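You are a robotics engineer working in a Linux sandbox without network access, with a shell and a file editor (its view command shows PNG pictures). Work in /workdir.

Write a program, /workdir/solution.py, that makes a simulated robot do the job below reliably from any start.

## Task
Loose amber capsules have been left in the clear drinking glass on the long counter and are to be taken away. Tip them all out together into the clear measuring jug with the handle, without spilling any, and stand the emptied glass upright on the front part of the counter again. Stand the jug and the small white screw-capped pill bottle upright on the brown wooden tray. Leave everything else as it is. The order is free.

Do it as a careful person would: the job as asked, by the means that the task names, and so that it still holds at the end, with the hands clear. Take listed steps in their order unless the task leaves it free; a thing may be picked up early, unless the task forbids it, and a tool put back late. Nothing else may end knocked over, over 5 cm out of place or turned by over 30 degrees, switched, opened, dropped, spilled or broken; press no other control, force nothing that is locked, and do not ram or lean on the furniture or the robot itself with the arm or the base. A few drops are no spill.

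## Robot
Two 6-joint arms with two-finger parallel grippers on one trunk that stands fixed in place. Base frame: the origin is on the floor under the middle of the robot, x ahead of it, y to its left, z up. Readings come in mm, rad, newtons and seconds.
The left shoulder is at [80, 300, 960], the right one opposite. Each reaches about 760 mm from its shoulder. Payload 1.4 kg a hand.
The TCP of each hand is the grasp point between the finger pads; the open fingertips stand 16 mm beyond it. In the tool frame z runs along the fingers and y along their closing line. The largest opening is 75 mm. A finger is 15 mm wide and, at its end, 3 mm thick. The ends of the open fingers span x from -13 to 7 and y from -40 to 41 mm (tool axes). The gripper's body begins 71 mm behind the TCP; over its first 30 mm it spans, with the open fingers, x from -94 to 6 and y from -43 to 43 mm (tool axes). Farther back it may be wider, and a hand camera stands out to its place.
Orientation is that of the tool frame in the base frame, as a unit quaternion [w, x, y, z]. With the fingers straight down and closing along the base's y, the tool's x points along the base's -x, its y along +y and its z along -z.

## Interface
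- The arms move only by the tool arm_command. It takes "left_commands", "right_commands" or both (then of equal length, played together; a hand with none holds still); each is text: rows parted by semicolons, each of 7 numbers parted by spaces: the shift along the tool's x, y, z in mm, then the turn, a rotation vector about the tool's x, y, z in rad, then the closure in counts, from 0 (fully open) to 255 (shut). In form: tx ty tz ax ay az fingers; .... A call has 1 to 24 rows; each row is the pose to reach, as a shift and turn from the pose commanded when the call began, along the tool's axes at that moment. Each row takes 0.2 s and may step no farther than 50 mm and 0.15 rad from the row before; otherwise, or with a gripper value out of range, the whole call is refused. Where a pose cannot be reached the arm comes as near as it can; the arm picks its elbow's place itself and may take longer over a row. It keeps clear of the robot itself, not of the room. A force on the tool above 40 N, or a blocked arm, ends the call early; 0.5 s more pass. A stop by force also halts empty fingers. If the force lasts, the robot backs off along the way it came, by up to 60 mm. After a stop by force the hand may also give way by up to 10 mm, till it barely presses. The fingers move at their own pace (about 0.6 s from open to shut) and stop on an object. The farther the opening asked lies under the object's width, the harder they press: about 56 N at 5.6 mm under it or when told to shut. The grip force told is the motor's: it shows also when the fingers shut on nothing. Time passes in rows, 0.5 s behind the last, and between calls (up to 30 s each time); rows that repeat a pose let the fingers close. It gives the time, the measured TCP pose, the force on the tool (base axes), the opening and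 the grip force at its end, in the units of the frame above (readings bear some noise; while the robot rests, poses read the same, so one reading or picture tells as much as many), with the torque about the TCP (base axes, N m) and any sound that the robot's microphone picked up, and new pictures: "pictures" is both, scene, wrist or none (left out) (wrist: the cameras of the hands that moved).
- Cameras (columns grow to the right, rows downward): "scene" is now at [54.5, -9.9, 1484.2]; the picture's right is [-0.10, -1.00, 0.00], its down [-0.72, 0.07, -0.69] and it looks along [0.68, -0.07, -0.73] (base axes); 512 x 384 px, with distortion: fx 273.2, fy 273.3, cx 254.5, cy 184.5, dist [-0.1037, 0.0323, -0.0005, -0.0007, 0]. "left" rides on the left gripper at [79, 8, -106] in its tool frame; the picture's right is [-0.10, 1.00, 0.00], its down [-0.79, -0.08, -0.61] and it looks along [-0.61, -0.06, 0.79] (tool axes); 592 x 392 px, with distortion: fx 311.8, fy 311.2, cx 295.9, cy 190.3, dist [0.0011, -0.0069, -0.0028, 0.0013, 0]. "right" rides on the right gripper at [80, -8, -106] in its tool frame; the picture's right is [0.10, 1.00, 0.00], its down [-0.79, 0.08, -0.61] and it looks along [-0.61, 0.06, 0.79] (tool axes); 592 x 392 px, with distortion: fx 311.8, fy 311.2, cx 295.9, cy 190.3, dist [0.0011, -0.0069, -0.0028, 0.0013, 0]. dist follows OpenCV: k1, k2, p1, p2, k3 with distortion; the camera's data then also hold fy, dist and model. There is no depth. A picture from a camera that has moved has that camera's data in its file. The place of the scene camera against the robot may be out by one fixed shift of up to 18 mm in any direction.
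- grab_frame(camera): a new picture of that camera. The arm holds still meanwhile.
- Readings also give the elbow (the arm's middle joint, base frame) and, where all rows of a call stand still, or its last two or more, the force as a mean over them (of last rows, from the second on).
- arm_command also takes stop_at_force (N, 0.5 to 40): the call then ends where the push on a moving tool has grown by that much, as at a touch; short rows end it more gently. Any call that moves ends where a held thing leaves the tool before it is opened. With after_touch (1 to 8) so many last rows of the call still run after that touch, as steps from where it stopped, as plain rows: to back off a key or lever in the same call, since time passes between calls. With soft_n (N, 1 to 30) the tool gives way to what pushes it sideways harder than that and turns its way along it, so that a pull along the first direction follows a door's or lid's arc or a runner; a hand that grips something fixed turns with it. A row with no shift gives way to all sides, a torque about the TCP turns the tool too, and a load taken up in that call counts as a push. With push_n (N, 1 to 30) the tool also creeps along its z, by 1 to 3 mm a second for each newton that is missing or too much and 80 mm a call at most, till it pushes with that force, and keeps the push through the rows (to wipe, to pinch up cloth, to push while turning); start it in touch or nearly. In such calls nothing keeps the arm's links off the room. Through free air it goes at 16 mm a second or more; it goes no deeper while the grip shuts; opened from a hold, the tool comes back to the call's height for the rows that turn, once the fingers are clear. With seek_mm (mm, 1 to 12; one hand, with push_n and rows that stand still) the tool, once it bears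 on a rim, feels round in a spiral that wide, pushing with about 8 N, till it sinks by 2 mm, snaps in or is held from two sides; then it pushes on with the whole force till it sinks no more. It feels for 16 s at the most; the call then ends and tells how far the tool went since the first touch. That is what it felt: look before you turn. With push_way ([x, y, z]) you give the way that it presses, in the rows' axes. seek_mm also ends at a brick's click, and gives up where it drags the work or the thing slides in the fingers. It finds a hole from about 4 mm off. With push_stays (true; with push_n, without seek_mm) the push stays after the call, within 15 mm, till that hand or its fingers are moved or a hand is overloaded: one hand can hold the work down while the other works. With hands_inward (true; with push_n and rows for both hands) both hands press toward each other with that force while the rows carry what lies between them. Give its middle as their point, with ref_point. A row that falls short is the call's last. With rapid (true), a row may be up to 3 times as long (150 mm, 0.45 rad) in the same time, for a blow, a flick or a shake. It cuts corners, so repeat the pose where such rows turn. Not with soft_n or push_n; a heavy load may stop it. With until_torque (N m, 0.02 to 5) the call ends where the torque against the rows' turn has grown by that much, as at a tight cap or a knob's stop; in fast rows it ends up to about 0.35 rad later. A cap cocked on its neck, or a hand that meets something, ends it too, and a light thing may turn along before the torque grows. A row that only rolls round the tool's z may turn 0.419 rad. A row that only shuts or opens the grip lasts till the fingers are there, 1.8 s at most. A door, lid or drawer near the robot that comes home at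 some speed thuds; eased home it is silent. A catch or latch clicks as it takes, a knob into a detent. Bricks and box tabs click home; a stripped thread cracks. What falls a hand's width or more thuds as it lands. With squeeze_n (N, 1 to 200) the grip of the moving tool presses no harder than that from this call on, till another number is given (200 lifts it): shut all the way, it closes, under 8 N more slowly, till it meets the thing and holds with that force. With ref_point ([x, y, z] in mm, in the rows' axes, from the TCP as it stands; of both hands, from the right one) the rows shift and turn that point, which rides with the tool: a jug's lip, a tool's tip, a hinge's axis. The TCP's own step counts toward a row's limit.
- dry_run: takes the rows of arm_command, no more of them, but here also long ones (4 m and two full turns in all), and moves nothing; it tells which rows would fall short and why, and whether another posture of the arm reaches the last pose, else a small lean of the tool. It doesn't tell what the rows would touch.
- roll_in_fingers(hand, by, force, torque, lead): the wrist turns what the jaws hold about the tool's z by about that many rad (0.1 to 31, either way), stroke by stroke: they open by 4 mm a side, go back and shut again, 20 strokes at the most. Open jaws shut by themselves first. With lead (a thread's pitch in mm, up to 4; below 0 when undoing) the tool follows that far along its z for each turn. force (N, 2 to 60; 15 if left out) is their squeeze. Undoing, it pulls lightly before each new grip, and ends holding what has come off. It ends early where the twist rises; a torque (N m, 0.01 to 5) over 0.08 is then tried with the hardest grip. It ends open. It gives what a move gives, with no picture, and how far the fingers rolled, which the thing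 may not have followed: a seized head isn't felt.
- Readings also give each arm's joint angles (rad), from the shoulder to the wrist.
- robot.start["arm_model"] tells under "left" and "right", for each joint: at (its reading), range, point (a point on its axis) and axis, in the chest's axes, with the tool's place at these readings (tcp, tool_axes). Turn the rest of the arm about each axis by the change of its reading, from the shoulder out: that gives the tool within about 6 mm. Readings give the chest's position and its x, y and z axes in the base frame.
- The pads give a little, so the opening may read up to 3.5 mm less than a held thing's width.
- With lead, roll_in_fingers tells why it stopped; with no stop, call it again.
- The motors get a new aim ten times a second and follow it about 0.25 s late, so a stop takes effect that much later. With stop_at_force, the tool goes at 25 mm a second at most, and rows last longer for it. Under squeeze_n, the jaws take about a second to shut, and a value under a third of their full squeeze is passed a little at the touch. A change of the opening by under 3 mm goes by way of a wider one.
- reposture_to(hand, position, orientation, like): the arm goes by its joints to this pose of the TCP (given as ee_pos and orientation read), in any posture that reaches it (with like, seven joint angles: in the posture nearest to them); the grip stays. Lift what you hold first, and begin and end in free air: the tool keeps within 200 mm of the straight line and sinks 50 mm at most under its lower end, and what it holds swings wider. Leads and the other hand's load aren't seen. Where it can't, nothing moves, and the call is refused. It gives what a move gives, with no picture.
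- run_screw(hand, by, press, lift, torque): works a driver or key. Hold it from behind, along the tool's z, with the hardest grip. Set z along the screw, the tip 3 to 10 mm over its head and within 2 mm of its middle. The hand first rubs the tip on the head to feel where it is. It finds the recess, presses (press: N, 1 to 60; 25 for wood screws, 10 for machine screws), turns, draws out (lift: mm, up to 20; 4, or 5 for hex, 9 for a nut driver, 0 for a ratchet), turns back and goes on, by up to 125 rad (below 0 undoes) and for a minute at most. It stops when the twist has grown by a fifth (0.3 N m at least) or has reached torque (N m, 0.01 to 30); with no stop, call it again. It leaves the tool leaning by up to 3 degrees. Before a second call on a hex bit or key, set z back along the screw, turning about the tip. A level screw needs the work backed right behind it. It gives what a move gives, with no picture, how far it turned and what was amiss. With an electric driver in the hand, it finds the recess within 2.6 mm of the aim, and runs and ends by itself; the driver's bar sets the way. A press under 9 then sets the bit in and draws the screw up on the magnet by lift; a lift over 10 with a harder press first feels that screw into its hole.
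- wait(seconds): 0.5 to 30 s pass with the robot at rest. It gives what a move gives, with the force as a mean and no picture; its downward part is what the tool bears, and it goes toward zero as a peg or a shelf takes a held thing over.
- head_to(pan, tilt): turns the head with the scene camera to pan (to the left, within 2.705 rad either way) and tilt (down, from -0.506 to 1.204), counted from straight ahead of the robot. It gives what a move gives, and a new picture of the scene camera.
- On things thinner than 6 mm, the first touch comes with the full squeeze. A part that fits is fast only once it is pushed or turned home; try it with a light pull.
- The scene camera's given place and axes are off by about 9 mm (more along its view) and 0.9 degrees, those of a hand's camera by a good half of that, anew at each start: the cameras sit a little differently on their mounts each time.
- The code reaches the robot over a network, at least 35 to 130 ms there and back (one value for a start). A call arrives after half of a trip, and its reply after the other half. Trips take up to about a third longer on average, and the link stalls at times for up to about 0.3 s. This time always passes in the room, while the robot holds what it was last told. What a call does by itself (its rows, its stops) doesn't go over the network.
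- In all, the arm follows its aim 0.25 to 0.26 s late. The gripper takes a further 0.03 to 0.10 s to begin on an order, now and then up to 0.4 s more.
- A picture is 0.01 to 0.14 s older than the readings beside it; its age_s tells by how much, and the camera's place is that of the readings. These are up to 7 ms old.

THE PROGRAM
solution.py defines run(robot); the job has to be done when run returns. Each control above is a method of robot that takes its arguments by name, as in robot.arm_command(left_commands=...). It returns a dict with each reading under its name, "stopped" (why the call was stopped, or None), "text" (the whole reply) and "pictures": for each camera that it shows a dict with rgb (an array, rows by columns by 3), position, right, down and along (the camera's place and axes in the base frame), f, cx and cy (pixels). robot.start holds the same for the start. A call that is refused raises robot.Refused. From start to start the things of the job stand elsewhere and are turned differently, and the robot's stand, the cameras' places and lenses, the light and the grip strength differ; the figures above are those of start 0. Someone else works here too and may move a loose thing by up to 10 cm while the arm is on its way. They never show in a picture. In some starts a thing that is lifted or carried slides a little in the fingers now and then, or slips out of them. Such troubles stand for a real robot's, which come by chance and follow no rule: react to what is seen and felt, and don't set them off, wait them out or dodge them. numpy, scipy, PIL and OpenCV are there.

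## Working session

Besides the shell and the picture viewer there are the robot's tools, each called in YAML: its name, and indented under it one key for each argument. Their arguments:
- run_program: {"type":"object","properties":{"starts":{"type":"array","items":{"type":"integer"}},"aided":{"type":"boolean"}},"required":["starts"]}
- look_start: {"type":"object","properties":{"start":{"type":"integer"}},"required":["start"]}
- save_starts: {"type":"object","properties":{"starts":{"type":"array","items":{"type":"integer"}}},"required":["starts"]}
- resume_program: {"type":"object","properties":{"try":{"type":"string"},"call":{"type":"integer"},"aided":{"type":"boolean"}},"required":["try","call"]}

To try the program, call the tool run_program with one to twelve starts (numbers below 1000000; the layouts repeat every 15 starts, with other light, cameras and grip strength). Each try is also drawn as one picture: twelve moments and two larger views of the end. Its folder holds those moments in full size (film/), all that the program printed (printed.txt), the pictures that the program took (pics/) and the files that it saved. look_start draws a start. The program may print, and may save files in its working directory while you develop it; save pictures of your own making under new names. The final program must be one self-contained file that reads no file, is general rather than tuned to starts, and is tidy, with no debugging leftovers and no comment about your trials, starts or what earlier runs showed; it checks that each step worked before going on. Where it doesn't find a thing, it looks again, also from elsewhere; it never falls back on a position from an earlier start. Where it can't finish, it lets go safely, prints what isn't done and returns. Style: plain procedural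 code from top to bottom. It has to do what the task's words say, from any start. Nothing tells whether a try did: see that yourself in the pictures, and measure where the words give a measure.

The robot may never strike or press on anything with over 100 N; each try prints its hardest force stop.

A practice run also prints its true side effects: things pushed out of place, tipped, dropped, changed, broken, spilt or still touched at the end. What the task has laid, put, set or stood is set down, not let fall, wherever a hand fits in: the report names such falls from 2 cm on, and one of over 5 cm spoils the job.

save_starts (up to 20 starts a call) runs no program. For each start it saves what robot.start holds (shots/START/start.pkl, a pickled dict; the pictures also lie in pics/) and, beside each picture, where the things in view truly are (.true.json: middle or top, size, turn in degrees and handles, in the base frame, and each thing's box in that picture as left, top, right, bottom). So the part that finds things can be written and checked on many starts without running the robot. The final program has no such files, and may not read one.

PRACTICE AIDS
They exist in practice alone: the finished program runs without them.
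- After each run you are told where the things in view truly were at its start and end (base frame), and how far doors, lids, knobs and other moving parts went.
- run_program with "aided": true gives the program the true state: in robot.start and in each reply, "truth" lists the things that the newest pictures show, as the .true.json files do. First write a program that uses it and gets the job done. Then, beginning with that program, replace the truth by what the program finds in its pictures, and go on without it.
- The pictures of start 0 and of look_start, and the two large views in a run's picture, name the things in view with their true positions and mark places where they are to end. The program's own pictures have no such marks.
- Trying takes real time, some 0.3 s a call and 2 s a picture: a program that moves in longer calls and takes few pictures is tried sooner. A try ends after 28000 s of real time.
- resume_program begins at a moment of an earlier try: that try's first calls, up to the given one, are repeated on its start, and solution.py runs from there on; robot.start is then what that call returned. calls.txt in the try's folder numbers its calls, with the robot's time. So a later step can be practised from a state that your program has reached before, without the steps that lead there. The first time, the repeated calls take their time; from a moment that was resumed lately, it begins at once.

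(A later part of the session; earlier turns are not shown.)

```bash
cd /workdir; ls dev; wc -l dev/p?.py dev/wrap.py; cat dev/p1.py
```

```text
__pycache__
ba1.py
ba2.py
ba3.py
cal.py
cal2.py
cam.py
ed.py
edg.py
exp1.py
k2.py
kin.py
ld.py
mk.sh
mont.py
mv.py
p1.bak
p1.py
p2.bak
p2.py
p3.bak
p3.py
p4.bak
p4.py
t1.py
t10.py
t11.py
t12.py
t13.py
t14.py
t15.py
t16.py
t17.py
t18.py
t19.py
t2.py
t20.py
t21.py
t22.py
t23.py
t24.py
t25.py
t26.py
t27.py
t28.py
t29.py
t3.py
t30.py
t4.py
t5.py
t6.py
t7.py
t8.py
tc.py
wrap.py
  349 dev/p1.py
  181 dev/p2.py
  214 dev/p3.py
  592 dev/p4.py
   41 dev/wrap.py
 1377 total
"""Tip the capsules from the glass into the jug, then stand the jug and the pill bottle on the tray.

The arms first look over the counter and calibrate themselves from those pictures. Things are
found by matching their outlines to the edges in the hand cameras' pictures, and are looked at
again before and after every grasp. Lengths are in mm, angles in rad unless they are times DEG.
"""
from types import SimpleNamespace

import cv2
import numpy as np
from scipy.spatial.distance import cdist
from scipy.spatial.transform import Rotation

DEG = np.pi / 180
UP = np.array([0.0, 0.0, 1.0])
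SIDE = {"left": 1, "right": -1}
OTHER = {"left": "right", "right": "left"}


class Trouble(Exception):
    """A step did not work."""


# ---------------------------------------------------------------- the arms
# Joint angles are counted from: upper arm upright, forearm and fingers straight ahead.

UPPER_ARM, FOREARM, WRIST = 264.0, (245.0, 60.0), 74.0
WRIST_TO_TCP = np.array([44.0, 0.0, 166.3])
JOINT_LOW = np.array([-2.5, -1.535, -1.535, -1.535, -1.535, -2.059])
JOINT_HIGH = np.array([2.5, 2.059, 1.483, 1.535, 1.535, 2.059])
PLAY = np.array([0.09, 0.02, 0, 0, 0.05, 0.04]) * DEG
MIRROR = {"left": np.ones(6), "right": np.array([-1, 1, 1, 1, -1, -1])}


def turn(axis, angle):
    """Rotation matrices about x, y or z (axis 0, 1 or 2)."""
    m = np.zeros(np.shape(angle) + (3, 3))
    i, j = (axis + 1) % 3, (axis + 2) % 3
    m[..., axis, axis] = 1
    m[..., i, i] = m[..., j, j] = np.cos(angle)
    m[..., j, i] = np.sin(angle)
    m[..., i, j] = -np.sin(angle)
    return m


def spin(vector):
    return Rotation.from_rotvec(vector).as_matrix()


def length(v):
    return np.linalg.norm(v, axis=-1)


def unit(v):
    return v / (length(v)[..., None] + 1e-12)


def apply(R, v):
    return (R @ np.asarray(v, float)[..., None])[..., 0]


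def facing(heading, pitch, roll=0.0):
    """Tool axes for fingers that point along heading and pitch downwards, the camera underneath."""
    return turn(2, heading) @ turn(1, pitch + np.pi / 2) @ turn(2, roll)


def forward(hand, q):
    """TCP, tool axes, and a point on and the axis of each joint."""
    r1 = turn(2, q[..., 0])
    r2 = r1 @ turn(1, q[..., 1])
    r3 = r2 @ turn(1, q[..., 2])
    r4 = r3 @ turn(1, q[..., 3])
    R = r4 @ facing(q[..., 4], 0.0, q[..., 5])
    base = np.broadcast_to([60.0, 300.0 * SIDE[hand], 960.0], r1.shape[:-1])
    shoulder = base + 20 * r1[..., 0]
    elbow = shoulder + UPPER_ARM * r2[..., 2]
    fore = elbow + FOREARM[0] * r3[..., 0] + FOREARM[1] * r3[..., 2]
    wrist = fore + WRIST * r4[..., 0]
    points = np.stack([base, shoulder, elbow, fore, wrist, wrist], -2)
    axes = np.stack([r1[..., 2], r1[..., 1], r1[..., 1], r1[..., 1], r4[..., 2], R[..., 2]], -2)
    return wrist + R @ WRIST_TO_TCP, R, points, axes


def inverse(hand, p, R):
    """Joint angles for a tool pose, NaN where it is out of reach."""
    w = p - R @ WRIST_TO_TCP - [60.0, 300.0 * SIDE[hand], 960.0]
    q1 = np.arctan2(w[..., 1], w[..., 0])
    local = turn(2, -q1) @ R
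    slope = np.arctan2(-local[..., 2, 2], local[..., 0, 2])
    q5 = np.arcsin(np.clip(local[..., 1, 2], -1, 1))
    q6 = np.arctan2(local[..., 1, 0], local[..., 1, 1])
    ahead = length(w[..., :2]) - 20 - WRIST * np.cos(slope)
    above = w[..., 2] + WRIST * np.sin(slope)
    a, b, c = UPPER_ARM, np.hypot(*FOREARM), np.hypot(ahead, above)
    with np.errstate(invalid="ignore"):
        q2 = np.arctan2(ahead, above) - np.arccos((a * a + c * c - b * b) / (2 * a * c))
        q3 = np.arccos((c * c - a * a - b * b) / (2 * a * b)) - np.arctan2(*FOREARM)
    return np.stack([q1, q2, q3, slope - q2 - q3, q5, q6], -1)


def slack(state, hand, q):
    """How far the motors are from their limits and the elbow from being straight."""
    q = q - state.errors[hand][:6]
    room = np.minimum(np.minimum(q - JOINT_LOW, JOINT_HIGH - q).min(-1), q[..., 2] + 1.05)
    return np.nan_to_num(room, nan=-1.0)


def read_joints(reply, hand):
    q = np.array(reply[hand + "_joint angles"])[[0, 1, 3, 4, 5, 6]]
    return (q - [0, 0, np.pi / 2, 0, np.pi / 2, 0]) * [-1, 1, 1, 1, 1, -1] * MIRROR[hand]


def bend(hand, q):
    """How much the joints give, behind their motors, under the arm's own weight."""
    p, R, points, axes = forward(hand, q)
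    centres = np.vstack([(points[:-1] + points[1:]) / 2, p + R @ [-44, 0, -100]])
    weights = np.outer([0, 1.5, 1.0, 0.5, 0.4, 0.6], -9.81 * UP)
    torques = [np.cross(centres[j:] - points[j], weights[j:]).sum(0) @ axes[j] / 1000 for j in range(6)]
    return np.array(torques) * [0, 0.05, 0.05, 0.5, 0.6, 0] * DEG


def true_joints(state, hand, reply=None):
    reply = reply or state.reply
    q = read_joints(reply, hand)
    return q + state.errors[hand][:6] + bend(hand, q) - PLAY * reply.get(hand + "_way", 0)


def tool_pose(state, hand, reply=None):
    return forward(hand, true_joints(state, hand, reply))[:2]


# Balls (x, y, z, radius) in the tool's axes; a finger's y counts from its inner face.
FINGER_BALLS = np.array([[-2, 2, 9, 7], [-5, 2, -3, 10], [-10, 3, -18, 13], [-9, 7, -38, 14], [-32, 6, -36, 13],
                         [-9, 12, -58, 16], [-35, 12, -58, 16], [-60, 12, -60, 15], [-83, 12, -66, 15]], float)
BODY_BALLS = np.array([[x, y, -85, 20] for x in (-12, -44, -76) for y in (-40, -14, 14, 40)]
                      + [[-44, 0, z, 33] for z in (-115, -145, -175)]
                      + [[x, 0, -119, 11] for x in (0, 20, 40, 60)], float)


def arm_balls(hand, q, opening):
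    """Centres and radii of balls that cover the arm: fingers, gripper, camera, then the links."""
    p, R, points, axes = forward(hand, q)
    finger = FINGER_BALLS + [0, opening / 2, 0, 0]
    balls = np.vstack([finger, finger * [1, -1, 1, 1], BODY_BALLS, [87, 8 * SIDE[hand], -114, 17]])
    steps = np.linspace(0, 1, 5)[:, None]
    links = [points[..., j, None, :] * (1 - steps) + points[..., j + 1, None, :] * steps for j in (1, 2)]
    motor = points[..., 4, None, :] + 62 * axes[..., 4, None, :]
    centres = np.concatenate([p[..., None, :] + balls[:, :3] @ np.swapaxes(R, -1, -2), motor] + links, -2)
    return centres, np.r_[balls[:, 3], [45.0] * 11]


# ---------------------------------------------------------------- cameras and self-calibration

FINGERTIP = np.array([4.0, 1.5, 15.0])
FINGER_CORNERS = [np.array([[6, 0, 16], [6, 4, 16], [-10, 0, 16], [-31, 0, -17], [6, 9, -17], [6, 0, -17]], float),
                  np.array([[-31, 0, -17], [6, 9, -17], [6, 0, -17], [-57, 0, -42], [6, 25, -52], [6, 25, -70],
                            [6, 0, -70], [-57, 0, -70]], float)]
PALM_CORNERS = np.array([[x, y, z] for x in (6, -94) for y in (-45, 45) for z in (-63, -85)], float)


def camera_axes(picture):
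    return Rotation.from_matrix(np.column_stack([picture[k] for k in ("right", "down", "along")])).as_matrix()


def nominal_mount(start, hand):
    """The hand camera's given place and axes in the tool's axes."""
    p, R = forward(hand, read_joints(start, hand))[:2]
    picture = start["pictures"][hand]
    return (picture["position"] - p) @ R, R.T @ camera_axes(picture)


def mount(state, hand):
    place, axes = state.mounts[hand]
    return place + state.errors[hand][6:9], spin(state.errors[hand][9:]) @ axes


def camera_pose(state, hand, reply):
    p, R = tool_pose(state, hand, reply)
    place, axes = mount(state, hand)
    return p + R @ place, R @ axes


def lens_matrix(picture):
    return np.array([[picture["f"], 0, picture["cx"]], [0, picture["fy"], picture["cy"]], [0, 0, 1]])


def new_view(hand, picture, reply):
    """A picture, freed of its distortion, with the readings that go with it."""
    K = lens_matrix(picture)
    rgb = cv2.undistort(np.ascontiguousarray(picture["rgb"]), K, np.array(picture["dist"], float))
    return SimpleNamespace(hand=hand, rgb=rgb, reply=reply, focal=np.diag(K)[:2], middle=K[:2, 2])


def pixels(view, local):
    """Pixels of points that are given in the camera's axes."""
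    return local[..., :2] / np.maximum(local[..., 2:], 1.0) * view.focal + view.middle


def project(view, points):
    return pixels(view, (points - view.place) @ view.axes)


def cross_matrix(v):
    return np.cross(np.eye(3), v[..., None, :])


def pixel_slopes(view, local):
    """How the pixels of points change with the points, in the camera's axes."""
    depth = np.maximum(local[:, 2], 50.0)[:, None]
    slopes = np.concatenate([np.eye(2) / depth[..., None], (-local[:, :2] / depth ** 2)[..., None]], 2)
    return slopes * view.focal[:, None]


def fingertip_points(opening):
    return (FINGERTIP + [0, opening / 2, 0]) * np.array([[1, 1, 1], [1, -1, 1]])


def fingertip_pixels(state, views):
    """Where one camera sees the tips of its open fingers, which are dark in all of its pictures."""
    grey = np.max([v.rgb.mean(2) for v in views], 0).astype(np.float32)
    place, axes = state.mounts[views[0].hand]
    tips = []
    for u, v in pixels(views[0], (fingertip_points(75) - place) @ axes).astype(int):
        window = cv2.resize(grey[v - 45:v + 45, u - 45:u + 45], None, fx=4, fy=4)
        dark = window < np.percentile(window, [3, 70]).mean()
        labels, boxes = cv2.connectedComponentsWithStats(dark.astype(np.uint8))[1:3]
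        rows, columns = np.nonzero(labels == 1 + boxes[1:, cv2.CC_STAT_AREA].argmax())
        tip = np.array([columns[rows < rows.min() + 12].mean(), rows.min()])
        tips.append((tip + 0.5) / 4 - 0.5 + [u - 45, v - 45])
    return np.array(tips)


def feature_tracks(views, posed):
    """Rows of (view, track, column, row) for spots that several pictures show.

    Once the views are posed, only spots that agree with their poses are paired."""
    parent = {}

    def root(node):
        while parent.setdefault(node, node) != node:
            node = parent[node]
        return node

    for i, a in enumerate(views):
        for j, b in enumerate(views[:i]):
            rays_a = np.c_[(a.spots - a.middle) / a.focal, np.ones(len(a.spots))] @ a.axes.T
            rays_b = np.c_[(b.spots - b.middle) / b.focal, np.ones(len(b.spots))] @ b.axes.T
            miss = np.abs(unit(np.cross(b.place - a.place, rays_a)) @ unit(rays_b).T)
            unlike = np.sqrt(np.maximum(2 - 2 * a.looks @ b.looks.T, 0)) + (miss > (0.012 if posed else 0.14))
            best, two = unlike.argmin(1), np.partition(unlike, 1, axis=1)
            mutual = unlike.argmin(0)[best] == np.arange(len(best))
            pairs = np.flatnonzero(mutual & (two[:, 0] < 0.8 * two[:, 1]) & (two[:, 0] < 0.45))
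            if not posed and len(pairs) >= 12:
                agree = cv2.findEssentialMat(a.spots[pairs], b.spots[best[pairs]],
                                             np.vstack([np.c_[np.diag(a.focal), a.middle], UP]),
                                             cv2.USAC_MAGSAC, 0.999, 1.0)[1]
                pairs = pairs[:0] if agree is None else pairs[agree.ravel() > 0]
            if len(pairs) >= (5 if posed else 12):
                for k in pairs:
                    parent[root((i, k))] = root((j, best[k]))
    groups = {}
    for node in list(parent):
        groups.setdefault(root(node), []).append(node)
    tracks = [g for g in groups.values() if len({i for i, k in g}) == len(g)]
    return np.array([(i, n, *views[i].spots[k]) for n, g in enumerate(tracks) for i, k in g]).reshape(-1, 4)


def adjust(state, views, tracks, tips, widest):
    """Bundle adjustment of each arm's six joint offsets and its camera's shift and turn on its mount.

    Every view also gets a small error of its own. Returns the number of sightings that agree."""
    seen_in, track, seen_at = tracks[:, 0].astype(int), tracks[:, 1].astype(int), tracks[:, 2:]
    n_views, n_tracks = len(views), track.max() + 1
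    arm_spread = np.r_[np.array([1.5, 0.4, 0.4, 2.5, 1.5, 2.0]) * DEG, [5.0] * 3, [0.4 * DEG] * 3]
    spread = np.r_[arm_spread, arm_spread, np.tile([0.5] * 3 + [0.12 * DEG] * 3, n_views)]
    x = np.r_[state.errors["left"], state.errors["right"], np.zeros(6 * n_views)]
    first = {"left": 0, "right": 12}
    state.errors = {hand: x[k:k + 12] for hand, k in first.items()}
    spots = None
    for step in range(22):
        chain = np.eye(6 * n_views, len(x), 24)
        for i, view in enumerate(views):
            own, k = x[24 + 6 * i:30 + 6 * i], first[view.hand]
            place, axes = camera_pose(state, view.hand, view.reply)
            view.place, view.axes = place + own[:3], spin(own[3:]) @ axes
            R, points, joint_axes = forward(view.hand, true_joints(state, view.hand, view.reply))[1:]
            chain[6 * i:6 * i + 6, k:k + 12] = np.block([[np.cross(joint_axes, place - points).T, R, 0 * R],
                                                         [joint_axes.T, 0 * R, R]])
        places = np.array([v.place for v in views])[seen_in]
        axes = np.array([v.axes for v in views])[seen_in]
        if spots is None:
            rays = unit(apply(axes, np.c_[(seen_at - views[0].middle) / views[0].focal, np.ones(len(track))]))
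            across = np.eye(3) * 1.001 - rays[:, :, None] * rays[:, None, :]
            lhs, rhs = np.zeros((n_tracks, 3, 3)), np.zeros((n_tracks, 3))
            np.add.at(lhs, track, across)
            np.add.at(rhs, track, apply(across, places + 600 * rays))
            spots = apply(np.linalg.inv(lhs), rhs)
        local = apply(np.swapaxes(axes, 1, 2), spots[track] - places)
        miss = seen_at - pixels(views[0], local)
        weight = (local[:, 2] > 80) / (max(0.6, widest * 0.75 ** step) ** 2 + length(miss) ** 2)
        by_spot = pixel_slopes(views[0], local) @ np.swapaxes(axes, 1, 2)
        slopes = np.concatenate([-by_spot, by_spot @ cross_matrix(spots[track] - places), by_spot, miss[..., None]], 2)
        products = np.swapaxes(slopes, 1, 2) @ slopes * weight[:, None, None]
        of_view, of_spot = np.zeros((n_views, 10, 10)), np.zeros((n_tracks, 10, 10))
        np.add.at(of_view, seen_in, products)
        np.add.at(of_spot, track, products)
        coupling = np.zeros((n_tracks, n_views, 6, 3))
        coupling[track, seen_in] = products[:, :6, 6:9]
        coupling = coupling.reshape(n_tracks, -1, 3)
        loose = np.linalg.inv(of_spot[:, 6:9, 6:9] + 1e-6 * np.eye(3))
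        lhs = -np.tensordot(coupling @ loose, coupling, ([0, 2], [0, 2]))
        rhs = of_view[:, :6, 9].ravel() - apply(coupling @ loose, of_spot[:, 6:9, 9]).sum(0)
        for i in range(n_views):
            lhs[6 * i:6 * i + 6, 6 * i:6 * i + 6] += of_view[i, :6, :6]
        lhs, rhs = chain.T @ lhs @ chain + np.diag(spread ** -2), chain.T @ rhs - x / spread ** 2
        for hand, k in first.items():
            place, axes = mount(state, hand)
            reach = fingertip_points(state.widest[hand]) - place
            by_tip = pixel_slopes(views[0], reach @ axes) @ axes.T
            slopes = np.concatenate([-by_tip, by_tip @ cross_matrix(reach)], 2).reshape(4, 6)
            lhs[k + 6:k + 12, k + 6:k + 12] += slopes.T @ slopes / 0.4 ** 2
            rhs[k + 6:k + 12] += slopes.T @ (tips[hand] - pixels(views[0], reach @ axes)).ravel() / 0.4 ** 2
        change = np.linalg.solve(lhs, rhs)
        x += change
        spots += apply(loose, of_spot[:, 6:9, 9] - (chain @ change) @ coupling)
    return np.bincount(seen_in, length(miss) < 1, n_views)


def calibrate(state, views):
    """Find the errors of both arms and cameras from pictures of the same room."""
    sift = cv2.SIFT_create(contrastThreshold=0.012, enable_precise_upscale=True)
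    tips = {}
    for hand in SIDE:
        own = [v for v in views if v.hand == hand]
        tips[hand] = fingertip_pixels(state, own)
        gripper = (np.max([v.rgb.mean(2) for v in own], 0) < 110).astype(np.uint8)
        for view in own:
            points, looks = sift.detectAndCompute(cv2.cvtColor(view.rgb, cv2.COLOR_RGB2GRAY),
                                                  1 - cv2.dilate(gripper, np.ones((11, 11))))
            view.spots = np.array([p.pt for p in points])
            view.looks = np.sqrt(looks / looks.sum(1, keepdims=True))
            view.place, view.axes = camera_pose(state, hand, view.reply)
    for posed, widest in ((False, 15.0), (True, 4.0), (True, 2.0)):
        tracks = feature_tracks(views, posed)
        if len(tracks) < 100:
            return False
        agreeing = adjust(state, views, tracks, tips, widest)
    state.agreeing = agreeing
    return all(np.median([n for n, v in zip(agreeing, views) if v.hand == hand]) >= 25 for hand in SIDE)
```

```bash
cd /workdir; cat dev/p2.py
```

```text
# ---------------------------------------------------------------- seeing things
# A thing's pose is the middle of its foot (x, y, z), its lean about x and y, and its turn about its axis.

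def ring(height, radius, count, opaque=False):
    """Rows of point, direction and outward normal; a line with no normal shows from all sides."""
    out = turn(2, np.arange(count) * 2 * np.pi / count)
    return np.c_[radius * out[..., 0] + height * UP, out[..., 1], opaque * out[..., 0]]


def line(a, b, count, normal=(0, 0, 0)):
    a, b = np.array(a, float), np.array(b, float)
    return np.array([[*(a + (b - a) * (k + 0.5) / count), *unit(b - a), *normal] for k in range(count)])


def rectangle(half_length, half_width, height, facing_out=0):
    corners = np.array([[half_length, half_width, height]] * 4) * [[1, 1, 1], [-1, 1, 1], [-1, -1, 1], [1, -1, 1]]
    return np.vstack([line(a, b, int(length(b - a) / 28), facing_out * np.cross(unit(b - a), UP))
                      for a, b in zip(corners, np.roll(corners, -1, 0))])


def flank(heights, radii, count):
    """Rows of height, radius and slope along the side of a round thing."""
    z = np.interp(np.arange(count) + 0.5, [0, count], [heights[0], heights[-1]])
    return np.c_[z, np.interp(z, heights, radii), np.interp(z + 0.5, heights, radii) - np.interp(z - 0.5, heights, radii)]


def tint(points, amber=0.0, dark=0.0, white=0.0):
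    return np.c_[points[:, :3], np.tile([amber, dark, white], (len(points), 1))]


def new_shape(lines, side=np.zeros((0, 3)), tints=np.zeros((0, 6)), step=5.0, turns=(0.0,)):
    return SimpleNamespace(lines=np.vstack(lines), flank=side, tints=tints, step=step, turns=np.array(turns))


GLASS_SIDE = [0, 15, 30, 45, 60, 85, 100], [29, 30.3, 33, 34.3, 35.3, 36.5, 37]
BOTTLE_SIDE = [0, 62, 72, 80, 100], [26, 26, 21.5, 21.5, 21.5]
JUG_SIDE = [0, 145], [49, 58.3]
HANDLE_OUT = 94.0
TRAY_HALF, TRAY_WALL, TRAY_FLOOR, TRAY_HEIGHT = np.array([178.2, 67.0]), 8.0, 7.0, 32.0

GLASS = new_shape([ring(100, 36.5, 20), ring(0.5, 28.5, 10)], flank(*GLASS_SIDE, 16))
FULL_GLASS = new_shape([GLASS.lines], GLASS.flank, tint(np.vstack([ring(19, 7, 3), ring(19, 17, 7)]), amber=0.3))
BOTTLE = new_shape([ring(99.5, 20.7, 16), ring(1, 25.5, 12, True)],
                   np.vstack([flank([3, 62], [26, 26], 10), flank([81, 98], [21.3, 21.3], 4)]),
                   tint(np.vstack([ring(z, 10, 3) for z in (20, 45, 70, 95)]), white=0.15))
JUG = new_shape([ring(145, 57.7, 20), ring(0, 39.5, 16), ring(1, 49.3, 12)], flank(*JUG_SIDE, 16), step=6.0)
HANDLE = new_shape([line([-36, y, 140], [-5, y, 140], 3) for y in (-9, 9)]
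                   + [line([-141, y, 145], [-163, y / 6, 145], 3) for y in (-30, 30)], flank([50, 128], [8.5, 8.5], 10))
TRAY = new_shape([rectangle(*TRAY_HALF, TRAY_HEIGHT), rectangle(*TRAY_HALF, 0, 1)],
                 tints=np.vstack([tint(rectangle(*TRAY_HALF - 14, 20), dark=1), tint(rectangle(*TRAY_HALF + 22, 20), dark=-0.5)]),
                 step=22.0, turns=np.arange(0, 180, 10) * DEG)
COUNTER_EDGE = new_shape([line([x, -400, z], [x, 500, z], 24) for x, z in ((0, 0), (-2, -34))],
                         step=4.0, turns=np.arange(-8, 8.1, 0.5) * DEG)


def prepare(state, view):
    """Pose a view, and mark its edges, its colours and what the robot itself hides in it."""
    view.place, view.axes = camera_pose(state, view.hand, view.reply)
    clear = np.ones(view.rgb.shape[:2], np.float32)
    p, R = tool_pose(state, view.hand, view.reply)
    gap = [0, view.reply[view.hand + "_opening"] / 2, 0]
    for corners in [(c + gap) * [1, side, 1] for c in FINGER_CORNERS for side in (1, -1)] + [PALM_CORNERS]:
        cv2.fillConvexPoly(clear, cv2.convexHull(project(view, p + corners @ R.T).round().astype(np.int32)), 0)
    other = OTHER[view.hand]
    centres, radii = arm_balls(other, true_joints(state, other, view.reply), view.reply[other + "_opening"])
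    for local, radius in zip((centres - view.place) @ view.axes, radii):
        if local[2] > radius + 20:
            size = radius * view.focal[0] * length(local) / local[2] ** 2
            cv2.circle(clear, pixels(view, local).round().astype(int), int(size), 0, -1)
    clear[:2] = clear[-2:] = clear[:, :2] = clear[:, -2:] = 0
    clear = cv2.erode(clear, np.ones((7, 7)))

    logs = np.log(cv2.GaussianBlur(view.rgb.astype(np.float32), (0, 0), 0.8) + 20)
    light, warmth = logs.mean(2), logs[..., 0] - logs[..., 2]
    tones = np.dstack([light, 1.5 * warmth])
    gx, gy = cv2.Scharr(tones, -1, 1, 0) / 32, cv2.Scharr(tones, -1, 0, 1) / 32
    xx, yy, xy = (gx * gx).sum(2), (gy * gy).sum(2), (gx * gy).sum(2)
    power = xx + yy + 1e-12
    grain = np.percentile(power[clear > 0], 25)
    crest = clear * power / cv2.dilate(power, None) / (power + cv2.GaussianBlur(power, (0, 0), 3) + 4 * grain)
    view.edges = {0: np.dstack([(xx - yy) * crest, 2 * xy * crest, clear])}

    bright = (light > np.percentile(light[clear > 0], 50)) & (clear > 0)
    light, warmth = light - np.median(light[bright]), warmth - np.median(warmth[bright])
    redness = logs[..., 0] - logs[..., 1] - np.median((logs[..., 0] - logs[..., 1])[bright])
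    amber = (warmth > 0.22) & (light > -1.0) & (redness < 0.55 * warmth)
    view.colours = np.dstack([amber, light < -0.55, (warmth < -0.06) & (light > -0.7), clear > 0]) * clear[..., None]
    return view


def sample(image, at):
    return cv2.remap(image, np.clip(at, -9, 9999).astype(np.float32), None, cv2.INTER_LINEAR)


def edges_at(view, at, spread):
    """The view's edges at some pixels, widened so that they still count about that many pixels off."""
    sigma = int(2 ** np.floor(np.clip(np.log2(spread + 1e-3) + 0.5, -1, 4)))
    if sigma not in view.edges:
        blurred = cv2.GaussianBlur(view.edges[0], (0, 0), sigma)
        view.edges[sigma] = blurred[::sigma, ::sigma] * np.float32([1 + sigma / 2, 1 + sigma / 2, 1])
    return sample(view.edges[sigma], at / max(sigma, 1))


def pose_axes(poses):
    return turn(0, poses[..., 3]) @ turn(1, poses[..., 4]) @ turn(2, poses[..., 5])


def outline(shape, view, feet, axes):
    """Points and directions of a thing's outline in the camera's axes, and which of them face it."""
    feet, axes = (feet - view.place) @ view.axes, view.axes.T @ axes
    feet, to_camera = feet[:, None].astype(np.float32), np.swapaxes(axes, 1, 2).astype(np.float32)
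    points, ways, normals = [part.astype(np.float32) @ to_camera for part in np.split(shape.lines, 3, 1)]
    points += feet
    shown = (points * normals).sum(-1) <= 0
    z, radius, slope = shape.flank.astype(np.float32).T[..., None]
    axis = to_camera[:, 2:]
    above = -(feet * axis).sum(-1, keepdims=True)
    towards = -feet - above * axis
    cosine = (radius + slope * (above - z)) / length(towards)[..., None]
    across = np.sqrt(np.maximum(1 - cosine ** 2, 0)) * np.cross(axis, unit(towards))
    for out in (cosine * unit(towards) + across, cosine * unit(towards) - across):
        points = np.concatenate([points, feet + z * axis + radius * out], 1)
        ways = np.concatenate([ways, axis + slope * out], 1)
        shown = np.concatenate([shown, np.abs(cosine[..., 0]) < 1], 1)
    return points, ways, shown & (points[..., 2] > 30)


def agreement(shape, views, poses, blur=0.0):
    """How well the pictures bear out each pose, from about 0 to 1, and how many pictures' worth is seen."""
    feet, axes = poses[:, :3], pose_axes(poses)
    edges = colour = seen = seen_colour = share = 0
    for view in views:
        points, ways, shown = outline(shape, view, feet, axes)
        du, dv = np.moveaxis(ways[..., :2] * points[..., 2:] - points[..., :2] * ways[..., 2:], -1, 0)
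        spread = blur * view.focal[0] / length(np.median(feet, 0) - view.place)
        found = edges_at(view, pixels(view, points), spread) * shown[..., None]
        edges += ((found[..., 0] * (dv * dv - du * du) - found[..., 1] * 2 * du * dv) / (du * du + dv * dv + 1e-6)).mean(1)
        seen += found[..., 2].mean(1)
        share += found[..., 2].sum(1) / np.maximum(shown.sum(1), 1)
        if len(shape.tints):
            spots = (feet[:, None] + shape.tints[:, :3] @ np.swapaxes(axes, 1, 2) - view.place) @ view.axes
            found = sample(view.colours, pixels(view, spots)) * (spots[..., 2:] > 30)
            colour += (found[..., :3] * shape.tints[:, 3:]).sum(-1).mean(1)
            seen_colour += found[..., 3].mean(1)
    doubt = 0.15 * np.sqrt(len(views))
    return edges / (seen + doubt) + colour / (seen_colour + doubt), share


def refine(shape, views, pose, steps, rounds=7):
    """The best pose near a given one. Each row of steps is a way in which it may be off, and how far."""
    chance = np.random.default_rng(0)
    sizes = length(steps * [1, 1, 1, 60, 60, 100])
    middle, cover = np.zeros(len(steps)), np.eye(len(steps))
    for k in range(rounds):
        tries = chance.multivariate_normal(middle, cover, 60 * len(steps))
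        blur = 0.45 * np.sqrt(np.mean(np.diag(cover) * sizes ** 2))
        best = tries[np.argsort(-agreement(shape, views, pose + tries @ steps, blur)[0])[:len(tries) // 8]]
        middle, cover = best.mean(0), 0.8 * np.cov(best.T) + 0.15 * cover
    score, seen = agreement(shape, views, (pose + middle @ steps)[None])
    return pose + middle @ steps, score[0], seen[0]


def upright_steps(shape, across, up):
    steps = np.diag([across, across, up, 0, 0, across / 200 * (len(shape.turns) > 1)])
    return steps[steps.any(1)]


def search(shape, views, low, high, height):
    """The best upright pose with its foot in a rectangle."""
    x, y, yaw = np.meshgrid(*[np.arange(a, b + 1, shape.step) for a, b in zip(low, high)], shape.turns, indexing="ij")
    poses = np.stack([x, y, 0 * x + height, 0 * x, 0 * x, yaw], -1).reshape(-1, 6)
    scores = np.concatenate([agreement(shape, views, part, 0.5 * shape.step)[0]
                             for part in np.array_split(poses, len(poses) // 2000 + 1)])
    fits = []
    for k in range(3):
        pose = poses[scores.argmax()]
        fits.append(refine(shape, views, pose, upright_steps(shape, 0.6 * shape.step, 1.0)))
        scores[length(poses[:, :2] - pose[:2]) < 3 * shape.step] = -1
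    return max(fits, key=lambda fit: fit[1])
```

```bash
cd /workdir; cat dev/p3.py; cat dev/wrap.py
```

```text
# ---------------------------------------------------------------- keeping clear

CLUTTER = ((250, 65), (400, 450))  # from so far behind the counter's front edge on, things stand so high
ARMS_APART = 35.0
PARK = np.array([25, -30, 0, 80, 0, 0]) * DEG


def corner_gap(a, b):
    """Distance from a body that ends at a = 0 one way and at b = 0 the other."""
    return np.hypot(np.maximum(a, 0), np.maximum(b, 0)) + np.minimum(np.maximum(a, b), 0)


def in_frame(pose, points):
    return (points - pose[:3]) @ pose_axes(pose)


def room_gap(state, points, radii, grasped=None, floor=True):
    """The least distance of balls from the counter and all that stands on it.

    The fingers, whose balls come first, may touch the body of the grasped thing."""
    height = points[..., 2] - state.counter[2]
    gaps = [2 * (height - radii)] * floor
    gaps += [corner_gap(back - in_frame(state.counter, points)[..., 0], height - tall) - radii for back, tall in CLUTTER]
    from_wall = np.abs(in_frame(state.tray.pose, points)[..., :2]) - TRAY_HALF + TRAY_WALL / 2
    gaps.append(corner_gap(np.abs(from_wall.max(-1)) - TRAY_WALL / 2, height - TRAY_HEIGHT) - radii)
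    for thing in (state.glass, state.jug, state.bottle):
        if thing.hand is None:
            local = in_frame(thing.pose, points)
            for out, radius, tall in thing.posts:
                gaps.append(corner_gap(length(local[..., :2] - [out, 0]) - radius, local[..., 2] - tall) - radii)
                if grasped and thing.name == grasped.name and out == 0:
                    gaps[-1][..., :2 * len(FINGER_BALLS)] = np.inf
    return np.min(gaps, (0, -1))


def arm_gap(hand, q, other_q):
    """The least distance between the two arms, for rows of joint angles of each."""
    centres, radii = arm_balls(hand, q, 75)
    others = arm_balls(OTHER[hand], other_q, 75)[0].reshape(-1, 3)
    apart = cdist(centres.reshape(-1, 3), others) - np.tile(radii, len(other_q))
    return (apart.min(1).reshape(len(q), -1) - radii).min(1)


def held_by(state, hand):
    return next((t for t in (state.glass, state.jug, state.bottle) if t.hand == hand), None)


def load_gap(state, hand, q, thing, hold):
    p, R = forward(hand, q)[:2]
    return room_gap(state, p[:, None] + (hold.foot + thing.hull @ hold.axes.T) @ np.swapaxes(R, 1, 2), 0.0)


def clearance(state, hand, q):
    """The least distances of an arm, with what it holds, from the room and from the other arm."""
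    gap = room_gap(state, *arm_balls(hand, q, state.reply[hand + "_opening"]))
    thing = held_by(state, hand)
    if thing:
        gap = np.minimum(gap, load_gap(state, hand, q, thing, thing.hold))
    return np.c_[gap, arm_gap(hand, q, state.goal[OTHER[hand]][None]) - ARMS_APART]


def swing(a, b):
    """Joint angles that change evenly from a to b."""
    return np.linspace(a, b, 2 + int(np.abs(b - a).max() / 0.04))


def straight(hand, a, b):
    """Joint angles that take the tool from a to b in a straight line, turning evenly."""
    (p, p_end), (R, R_end) = forward(hand, np.array([a, b]))[:2]
    twist = Rotation.from_matrix(R_end @ R.T).as_rotvec()
    share = np.linspace(0, 1, 2 + int(length(p_end - p) / 12 + length(twist) / 0.06))[:, None]
    return inverse(hand, p + share * (p_end - p), spin(share * twist) @ R)


def shifted(hand, q, shift):
    p, R = forward(hand, q)[:2]
    return inverse(hand, p + shift, R)


def travelled(hand, path):
    """The way along a path, with turns counted by how far they move the gripper's ends."""
    p, R = forward(hand, path)[:2]
    steps = np.maximum(length(np.diff(p, axis=0)), 340 * length(np.diff(R, axis=0).reshape(-1, 9)) / np.sqrt(2))
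    return np.r_[0, np.cumsum(np.maximum(steps, 270 * np.abs(np.diff(path, axis=0)).max(1)))]


def route(state, hand, goal):
    """A short path to the goal that keeps clear, and keeps a held thing as it is."""
    start = state.goal[hand]
    if clearance(state, hand, goal[None]).min() < 0:
        return None
    detours = []
    for end in (start, goal):
        inward = -turn(2, end[0])[:, 0]
        ways = [shifted(hand, end, up * UP + back * inward) for up in (0, 50, 110, 180) for back in (0, 70, 150)]
        detours.append([straight(hand, end, q) for q in ways if slack(state, hand, q) > 0.02] or [end[None]])
    paths = [np.vstack([out, straight(hand, out[-1], back[-1]) if held_by(state, hand) else swing(out[-1], back[-1]),
                        back[::-1]]) for out in detours[0] for back in detours[1]]
    least_slack = min(0.02, slack(state, hand, start) - 0.01)
    paths = [path for path in paths if slack(state, hand, path).min() > least_slack]
    best, best_margin = None, -12
    for path in sorted(paths, key=lambda path: travelled(hand, path)[-1]):
        way, gap = travelled(hand, path)[:, None], clearance(state, hand, path)
        wanted = np.minimum(28, np.minimum(gap[0] + 0.25 * way, gap[-1] + 0.25 * (way[-1] - way)) - 3)
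        margin = (gap - wanted).min()
        if margin > best_margin and (gap > np.minimum(4, np.minimum(gap[0], gap[-1]) - 2)).all():
            best, best_margin = path, margin
        if best_margin >= 0:
            break
    return best


# ---------------------------------------------------------------- moving

FRICTION = np.array([0.2, 0.55, 0.25, 0.35, 0.35, 0.35]) * DEG


def command(robot, state, aims, **options):
    """One call with rows of motor angles for one hand or both."""
    texts = {}
    for hand, rows in aims.items():
        p0, R0 = forward(hand, state.aim[hand])[:2]
        p, R = forward(hand, rows)[:2]
        steps = np.c_[(p - p0) @ R0, Rotation.from_matrix(R0.T @ R).as_rotvec()]
        texts[hand + "_commands"] = ";".join(" ".join(f"{v:.4f}" for v in step) + f" {state.closure[hand]}" for step in steps)
        state.aim[hand] = rows[-1]
    state.reply = {**robot.arm_command(**texts, **options), **{hand + "_way": state.way[hand] for hand in SIDE}}
    if state.reply["stopped"] or "out of reach" in state.reply["text"]:
        for hand in aims:
            state.aim[hand], state.goal[hand] = read_joints(state.reply, hand), true_joints(state, hand)
            state.sag[hand], state.way[hand] = np.zeros(6), np.zeros(6)
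        state.views = []
        for thing in (state.glass, state.jug, state.bottle, state.tray):
            thing.sure = False
        raise Trouble(state.reply["stopped"] or "a move fell short")


def motor_aims(state, hand, rows):
    """Aims that bring the joints to these angles in spite of their offsets, their give and their friction."""
    aims = []
    for q in rows:
        state.way[hand] = np.clip(state.way[hand] + (q - state.goal[hand]) / (0.15 * DEG), -1, 1)
        state.goal[hand] = q
        aims.append(q - state.errors[hand][:6] - bend(hand, q) + state.sag[hand] + FRICTION * state.way[hand])
    return np.array(aims)


def follow(robot, state, paths, speed=200.0):
    """Move one hand or both along their paths, starting and stopping gently."""
    ways = {hand: travelled(hand, path) + 1e-6 * np.arange(len(path)) for hand, path in paths.items()}
    rows = max(way[-1] for way in ways.values()) / (0.2 * speed)
    calls = 1 + int(rows / 19)
    pace = np.ones(3 + int(rows / calls))
    pace[[0, -1]] = 0.4
    for k in range(calls):
        share = (k + np.cumsum(np.r_[pace, 0]) / pace.sum()) / calls
        points = {hand: np.column_stack([np.interp(share * ways[hand][-1], ways[hand], q) for q in path.T])
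                  for hand, path in paths.items()}
        command(robot, state, {hand: motor_aims(state, hand, points[hand]) for hand in paths})


def settle(robot, state, hand, within=(2.5, 2.5, 2.5)):
    """Correct the aim until the tool lies this near its goal, along the tool's axes."""
    goal = state.goal[hand]
    p, R, points, axes = forward(hand, goal)
    slopes = np.cross(axes, p - points).T
    for attempt in range(8):
        miss = goal - true_joints(state, hand)
        if (np.abs(slopes @ miss @ R) < within).all() and np.abs(miss).max() < 1.2 * DEG:
            return
        # The wrist makes up for what is too small a step for the arm's sticky joints.
        stays = np.r_[np.abs(miss[:3]) < 0.3 * DEG, [False] * 3]
        step = np.where(stays, 0, miss)
        step[3:5] += np.linalg.solve(slopes[:, 3:5].T @ slopes[:, 3:5] + 40 ** 2 * np.eye(2),
                                     slopes[:, 3:5].T @ slopes @ (miss - step))
        state.sag[hand] = np.clip(state.sag[hand] + 0.8 * step, -4 * DEG, 4 * DEG)
        state.way[hand] = np.where(np.abs(step) > 0.15 * DEG, np.sign(step), state.way[hand])
        command(robot, state, {hand: motor_aims(state, hand, [goal, goal])})
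    if length(slopes @ (goal - true_joints(state, hand))) > 8:
        raise Trouble(f"the {hand} hand doesn't get to its place")


def slide(robot, state, hand, goal, speed=50.0):
    path = straight(hand, state.goal[hand], goal) if slack(state, hand, goal) > 0 else goal[None]
    if slack(state, hand, path).min() <= 0:
        raise Trouble(f"the {hand} hand can't reach that far")
    follow(robot, state, {hand: path}, speed)


def park(robot, state, hand):
    goal = PARK * MIRROR[hand]
    if np.abs(goal - state.goal[hand]).max() > 0.01:
        path = route(state, hand, goal)
        if path is None:
            raise Trouble(f"the {hand} arm has no clear way back")
        follow(robot, state, {hand: path})


def travel(robot, state, hand, goal):
    """Go to the goal by a clear way, parking the other arm if that helps."""
    path = route(state, hand, goal)
    if path is None and not held_by(state, OTHER[hand]):
        park(robot, state, OTHER[hand])
        path = route(state, hand, goal)
    if path is None:
        raise Trouble(f"the {hand} arm has no clear way")
    follow(robot, state, {hand: path}, 110.0 if held_by(state, hand) else 200.0)


def set_fingers(robot, state, hand, opening, **options):
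    state.closure[hand] = int(255 * (1 - opening / 75))
    command(robot, state, {hand: np.tile(state.aim[hand], (5, 1))}, **options)


# ---- development harness ----
_run = run
LOG = []
def run(robot):
    import pickle, threading, os, sys, traceback, time
    log = LOG
    class Rec:
        start = robot.start
        Refused = robot.Refused
        def __getattr__(self, name):
            def call(**kw):
                r = getattr(robot, name)(**kw)
                log.append((name, kw, r))
                return r
            return call
    def dump():
        pickle.dump((robot.start, log, globals().get('TRACE')), open('log.pkl', 'wb'))
    def bark():
        print('WATCHDOG'); sys.stdout.flush(); dump(); os._exit(3)
    t = threading.Timer(2400, bark); t.daemon = True; t.start()
    t0 = time.time()
    try:
        _run(Rec())
    finally:
        t.cancel(); dump(); print('real %.0f s, cpu %.0f s' % (time.time() - t0, time.process_time()))
HOLDS = []
_measure_hold = measure_hold
def measure_hold(state, thing, views):
    before = thing.hold
    _measure_hold(state, thing, views)
    HOLDS.append(dict(call=len(LOG), name=thing.name, hand=thing.hand, full=thing.shape is FULL_GLASS, before=vars(before), after=vars(thing.hold), n=len(views)))
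def note(*a):
    import time
    np.set_printoptions(precision=1, suppress=True, linewidth=200)
    f = lambda x: '%.2f' % x if isinstance(x, (float, np.floating)) else '[' + ' '.join(map(f, x)) + ']' if isinstance(x, (list, tuple)) else str(x)
    with open('notes.txt', 'a') as out: print('#%d' % len(LOG), *map(f, a), file=out)
def keep(state):
    global TRACE
    TRACE = dict(errors=state.errors, counter=state.counter, holds=HOLDS)
```

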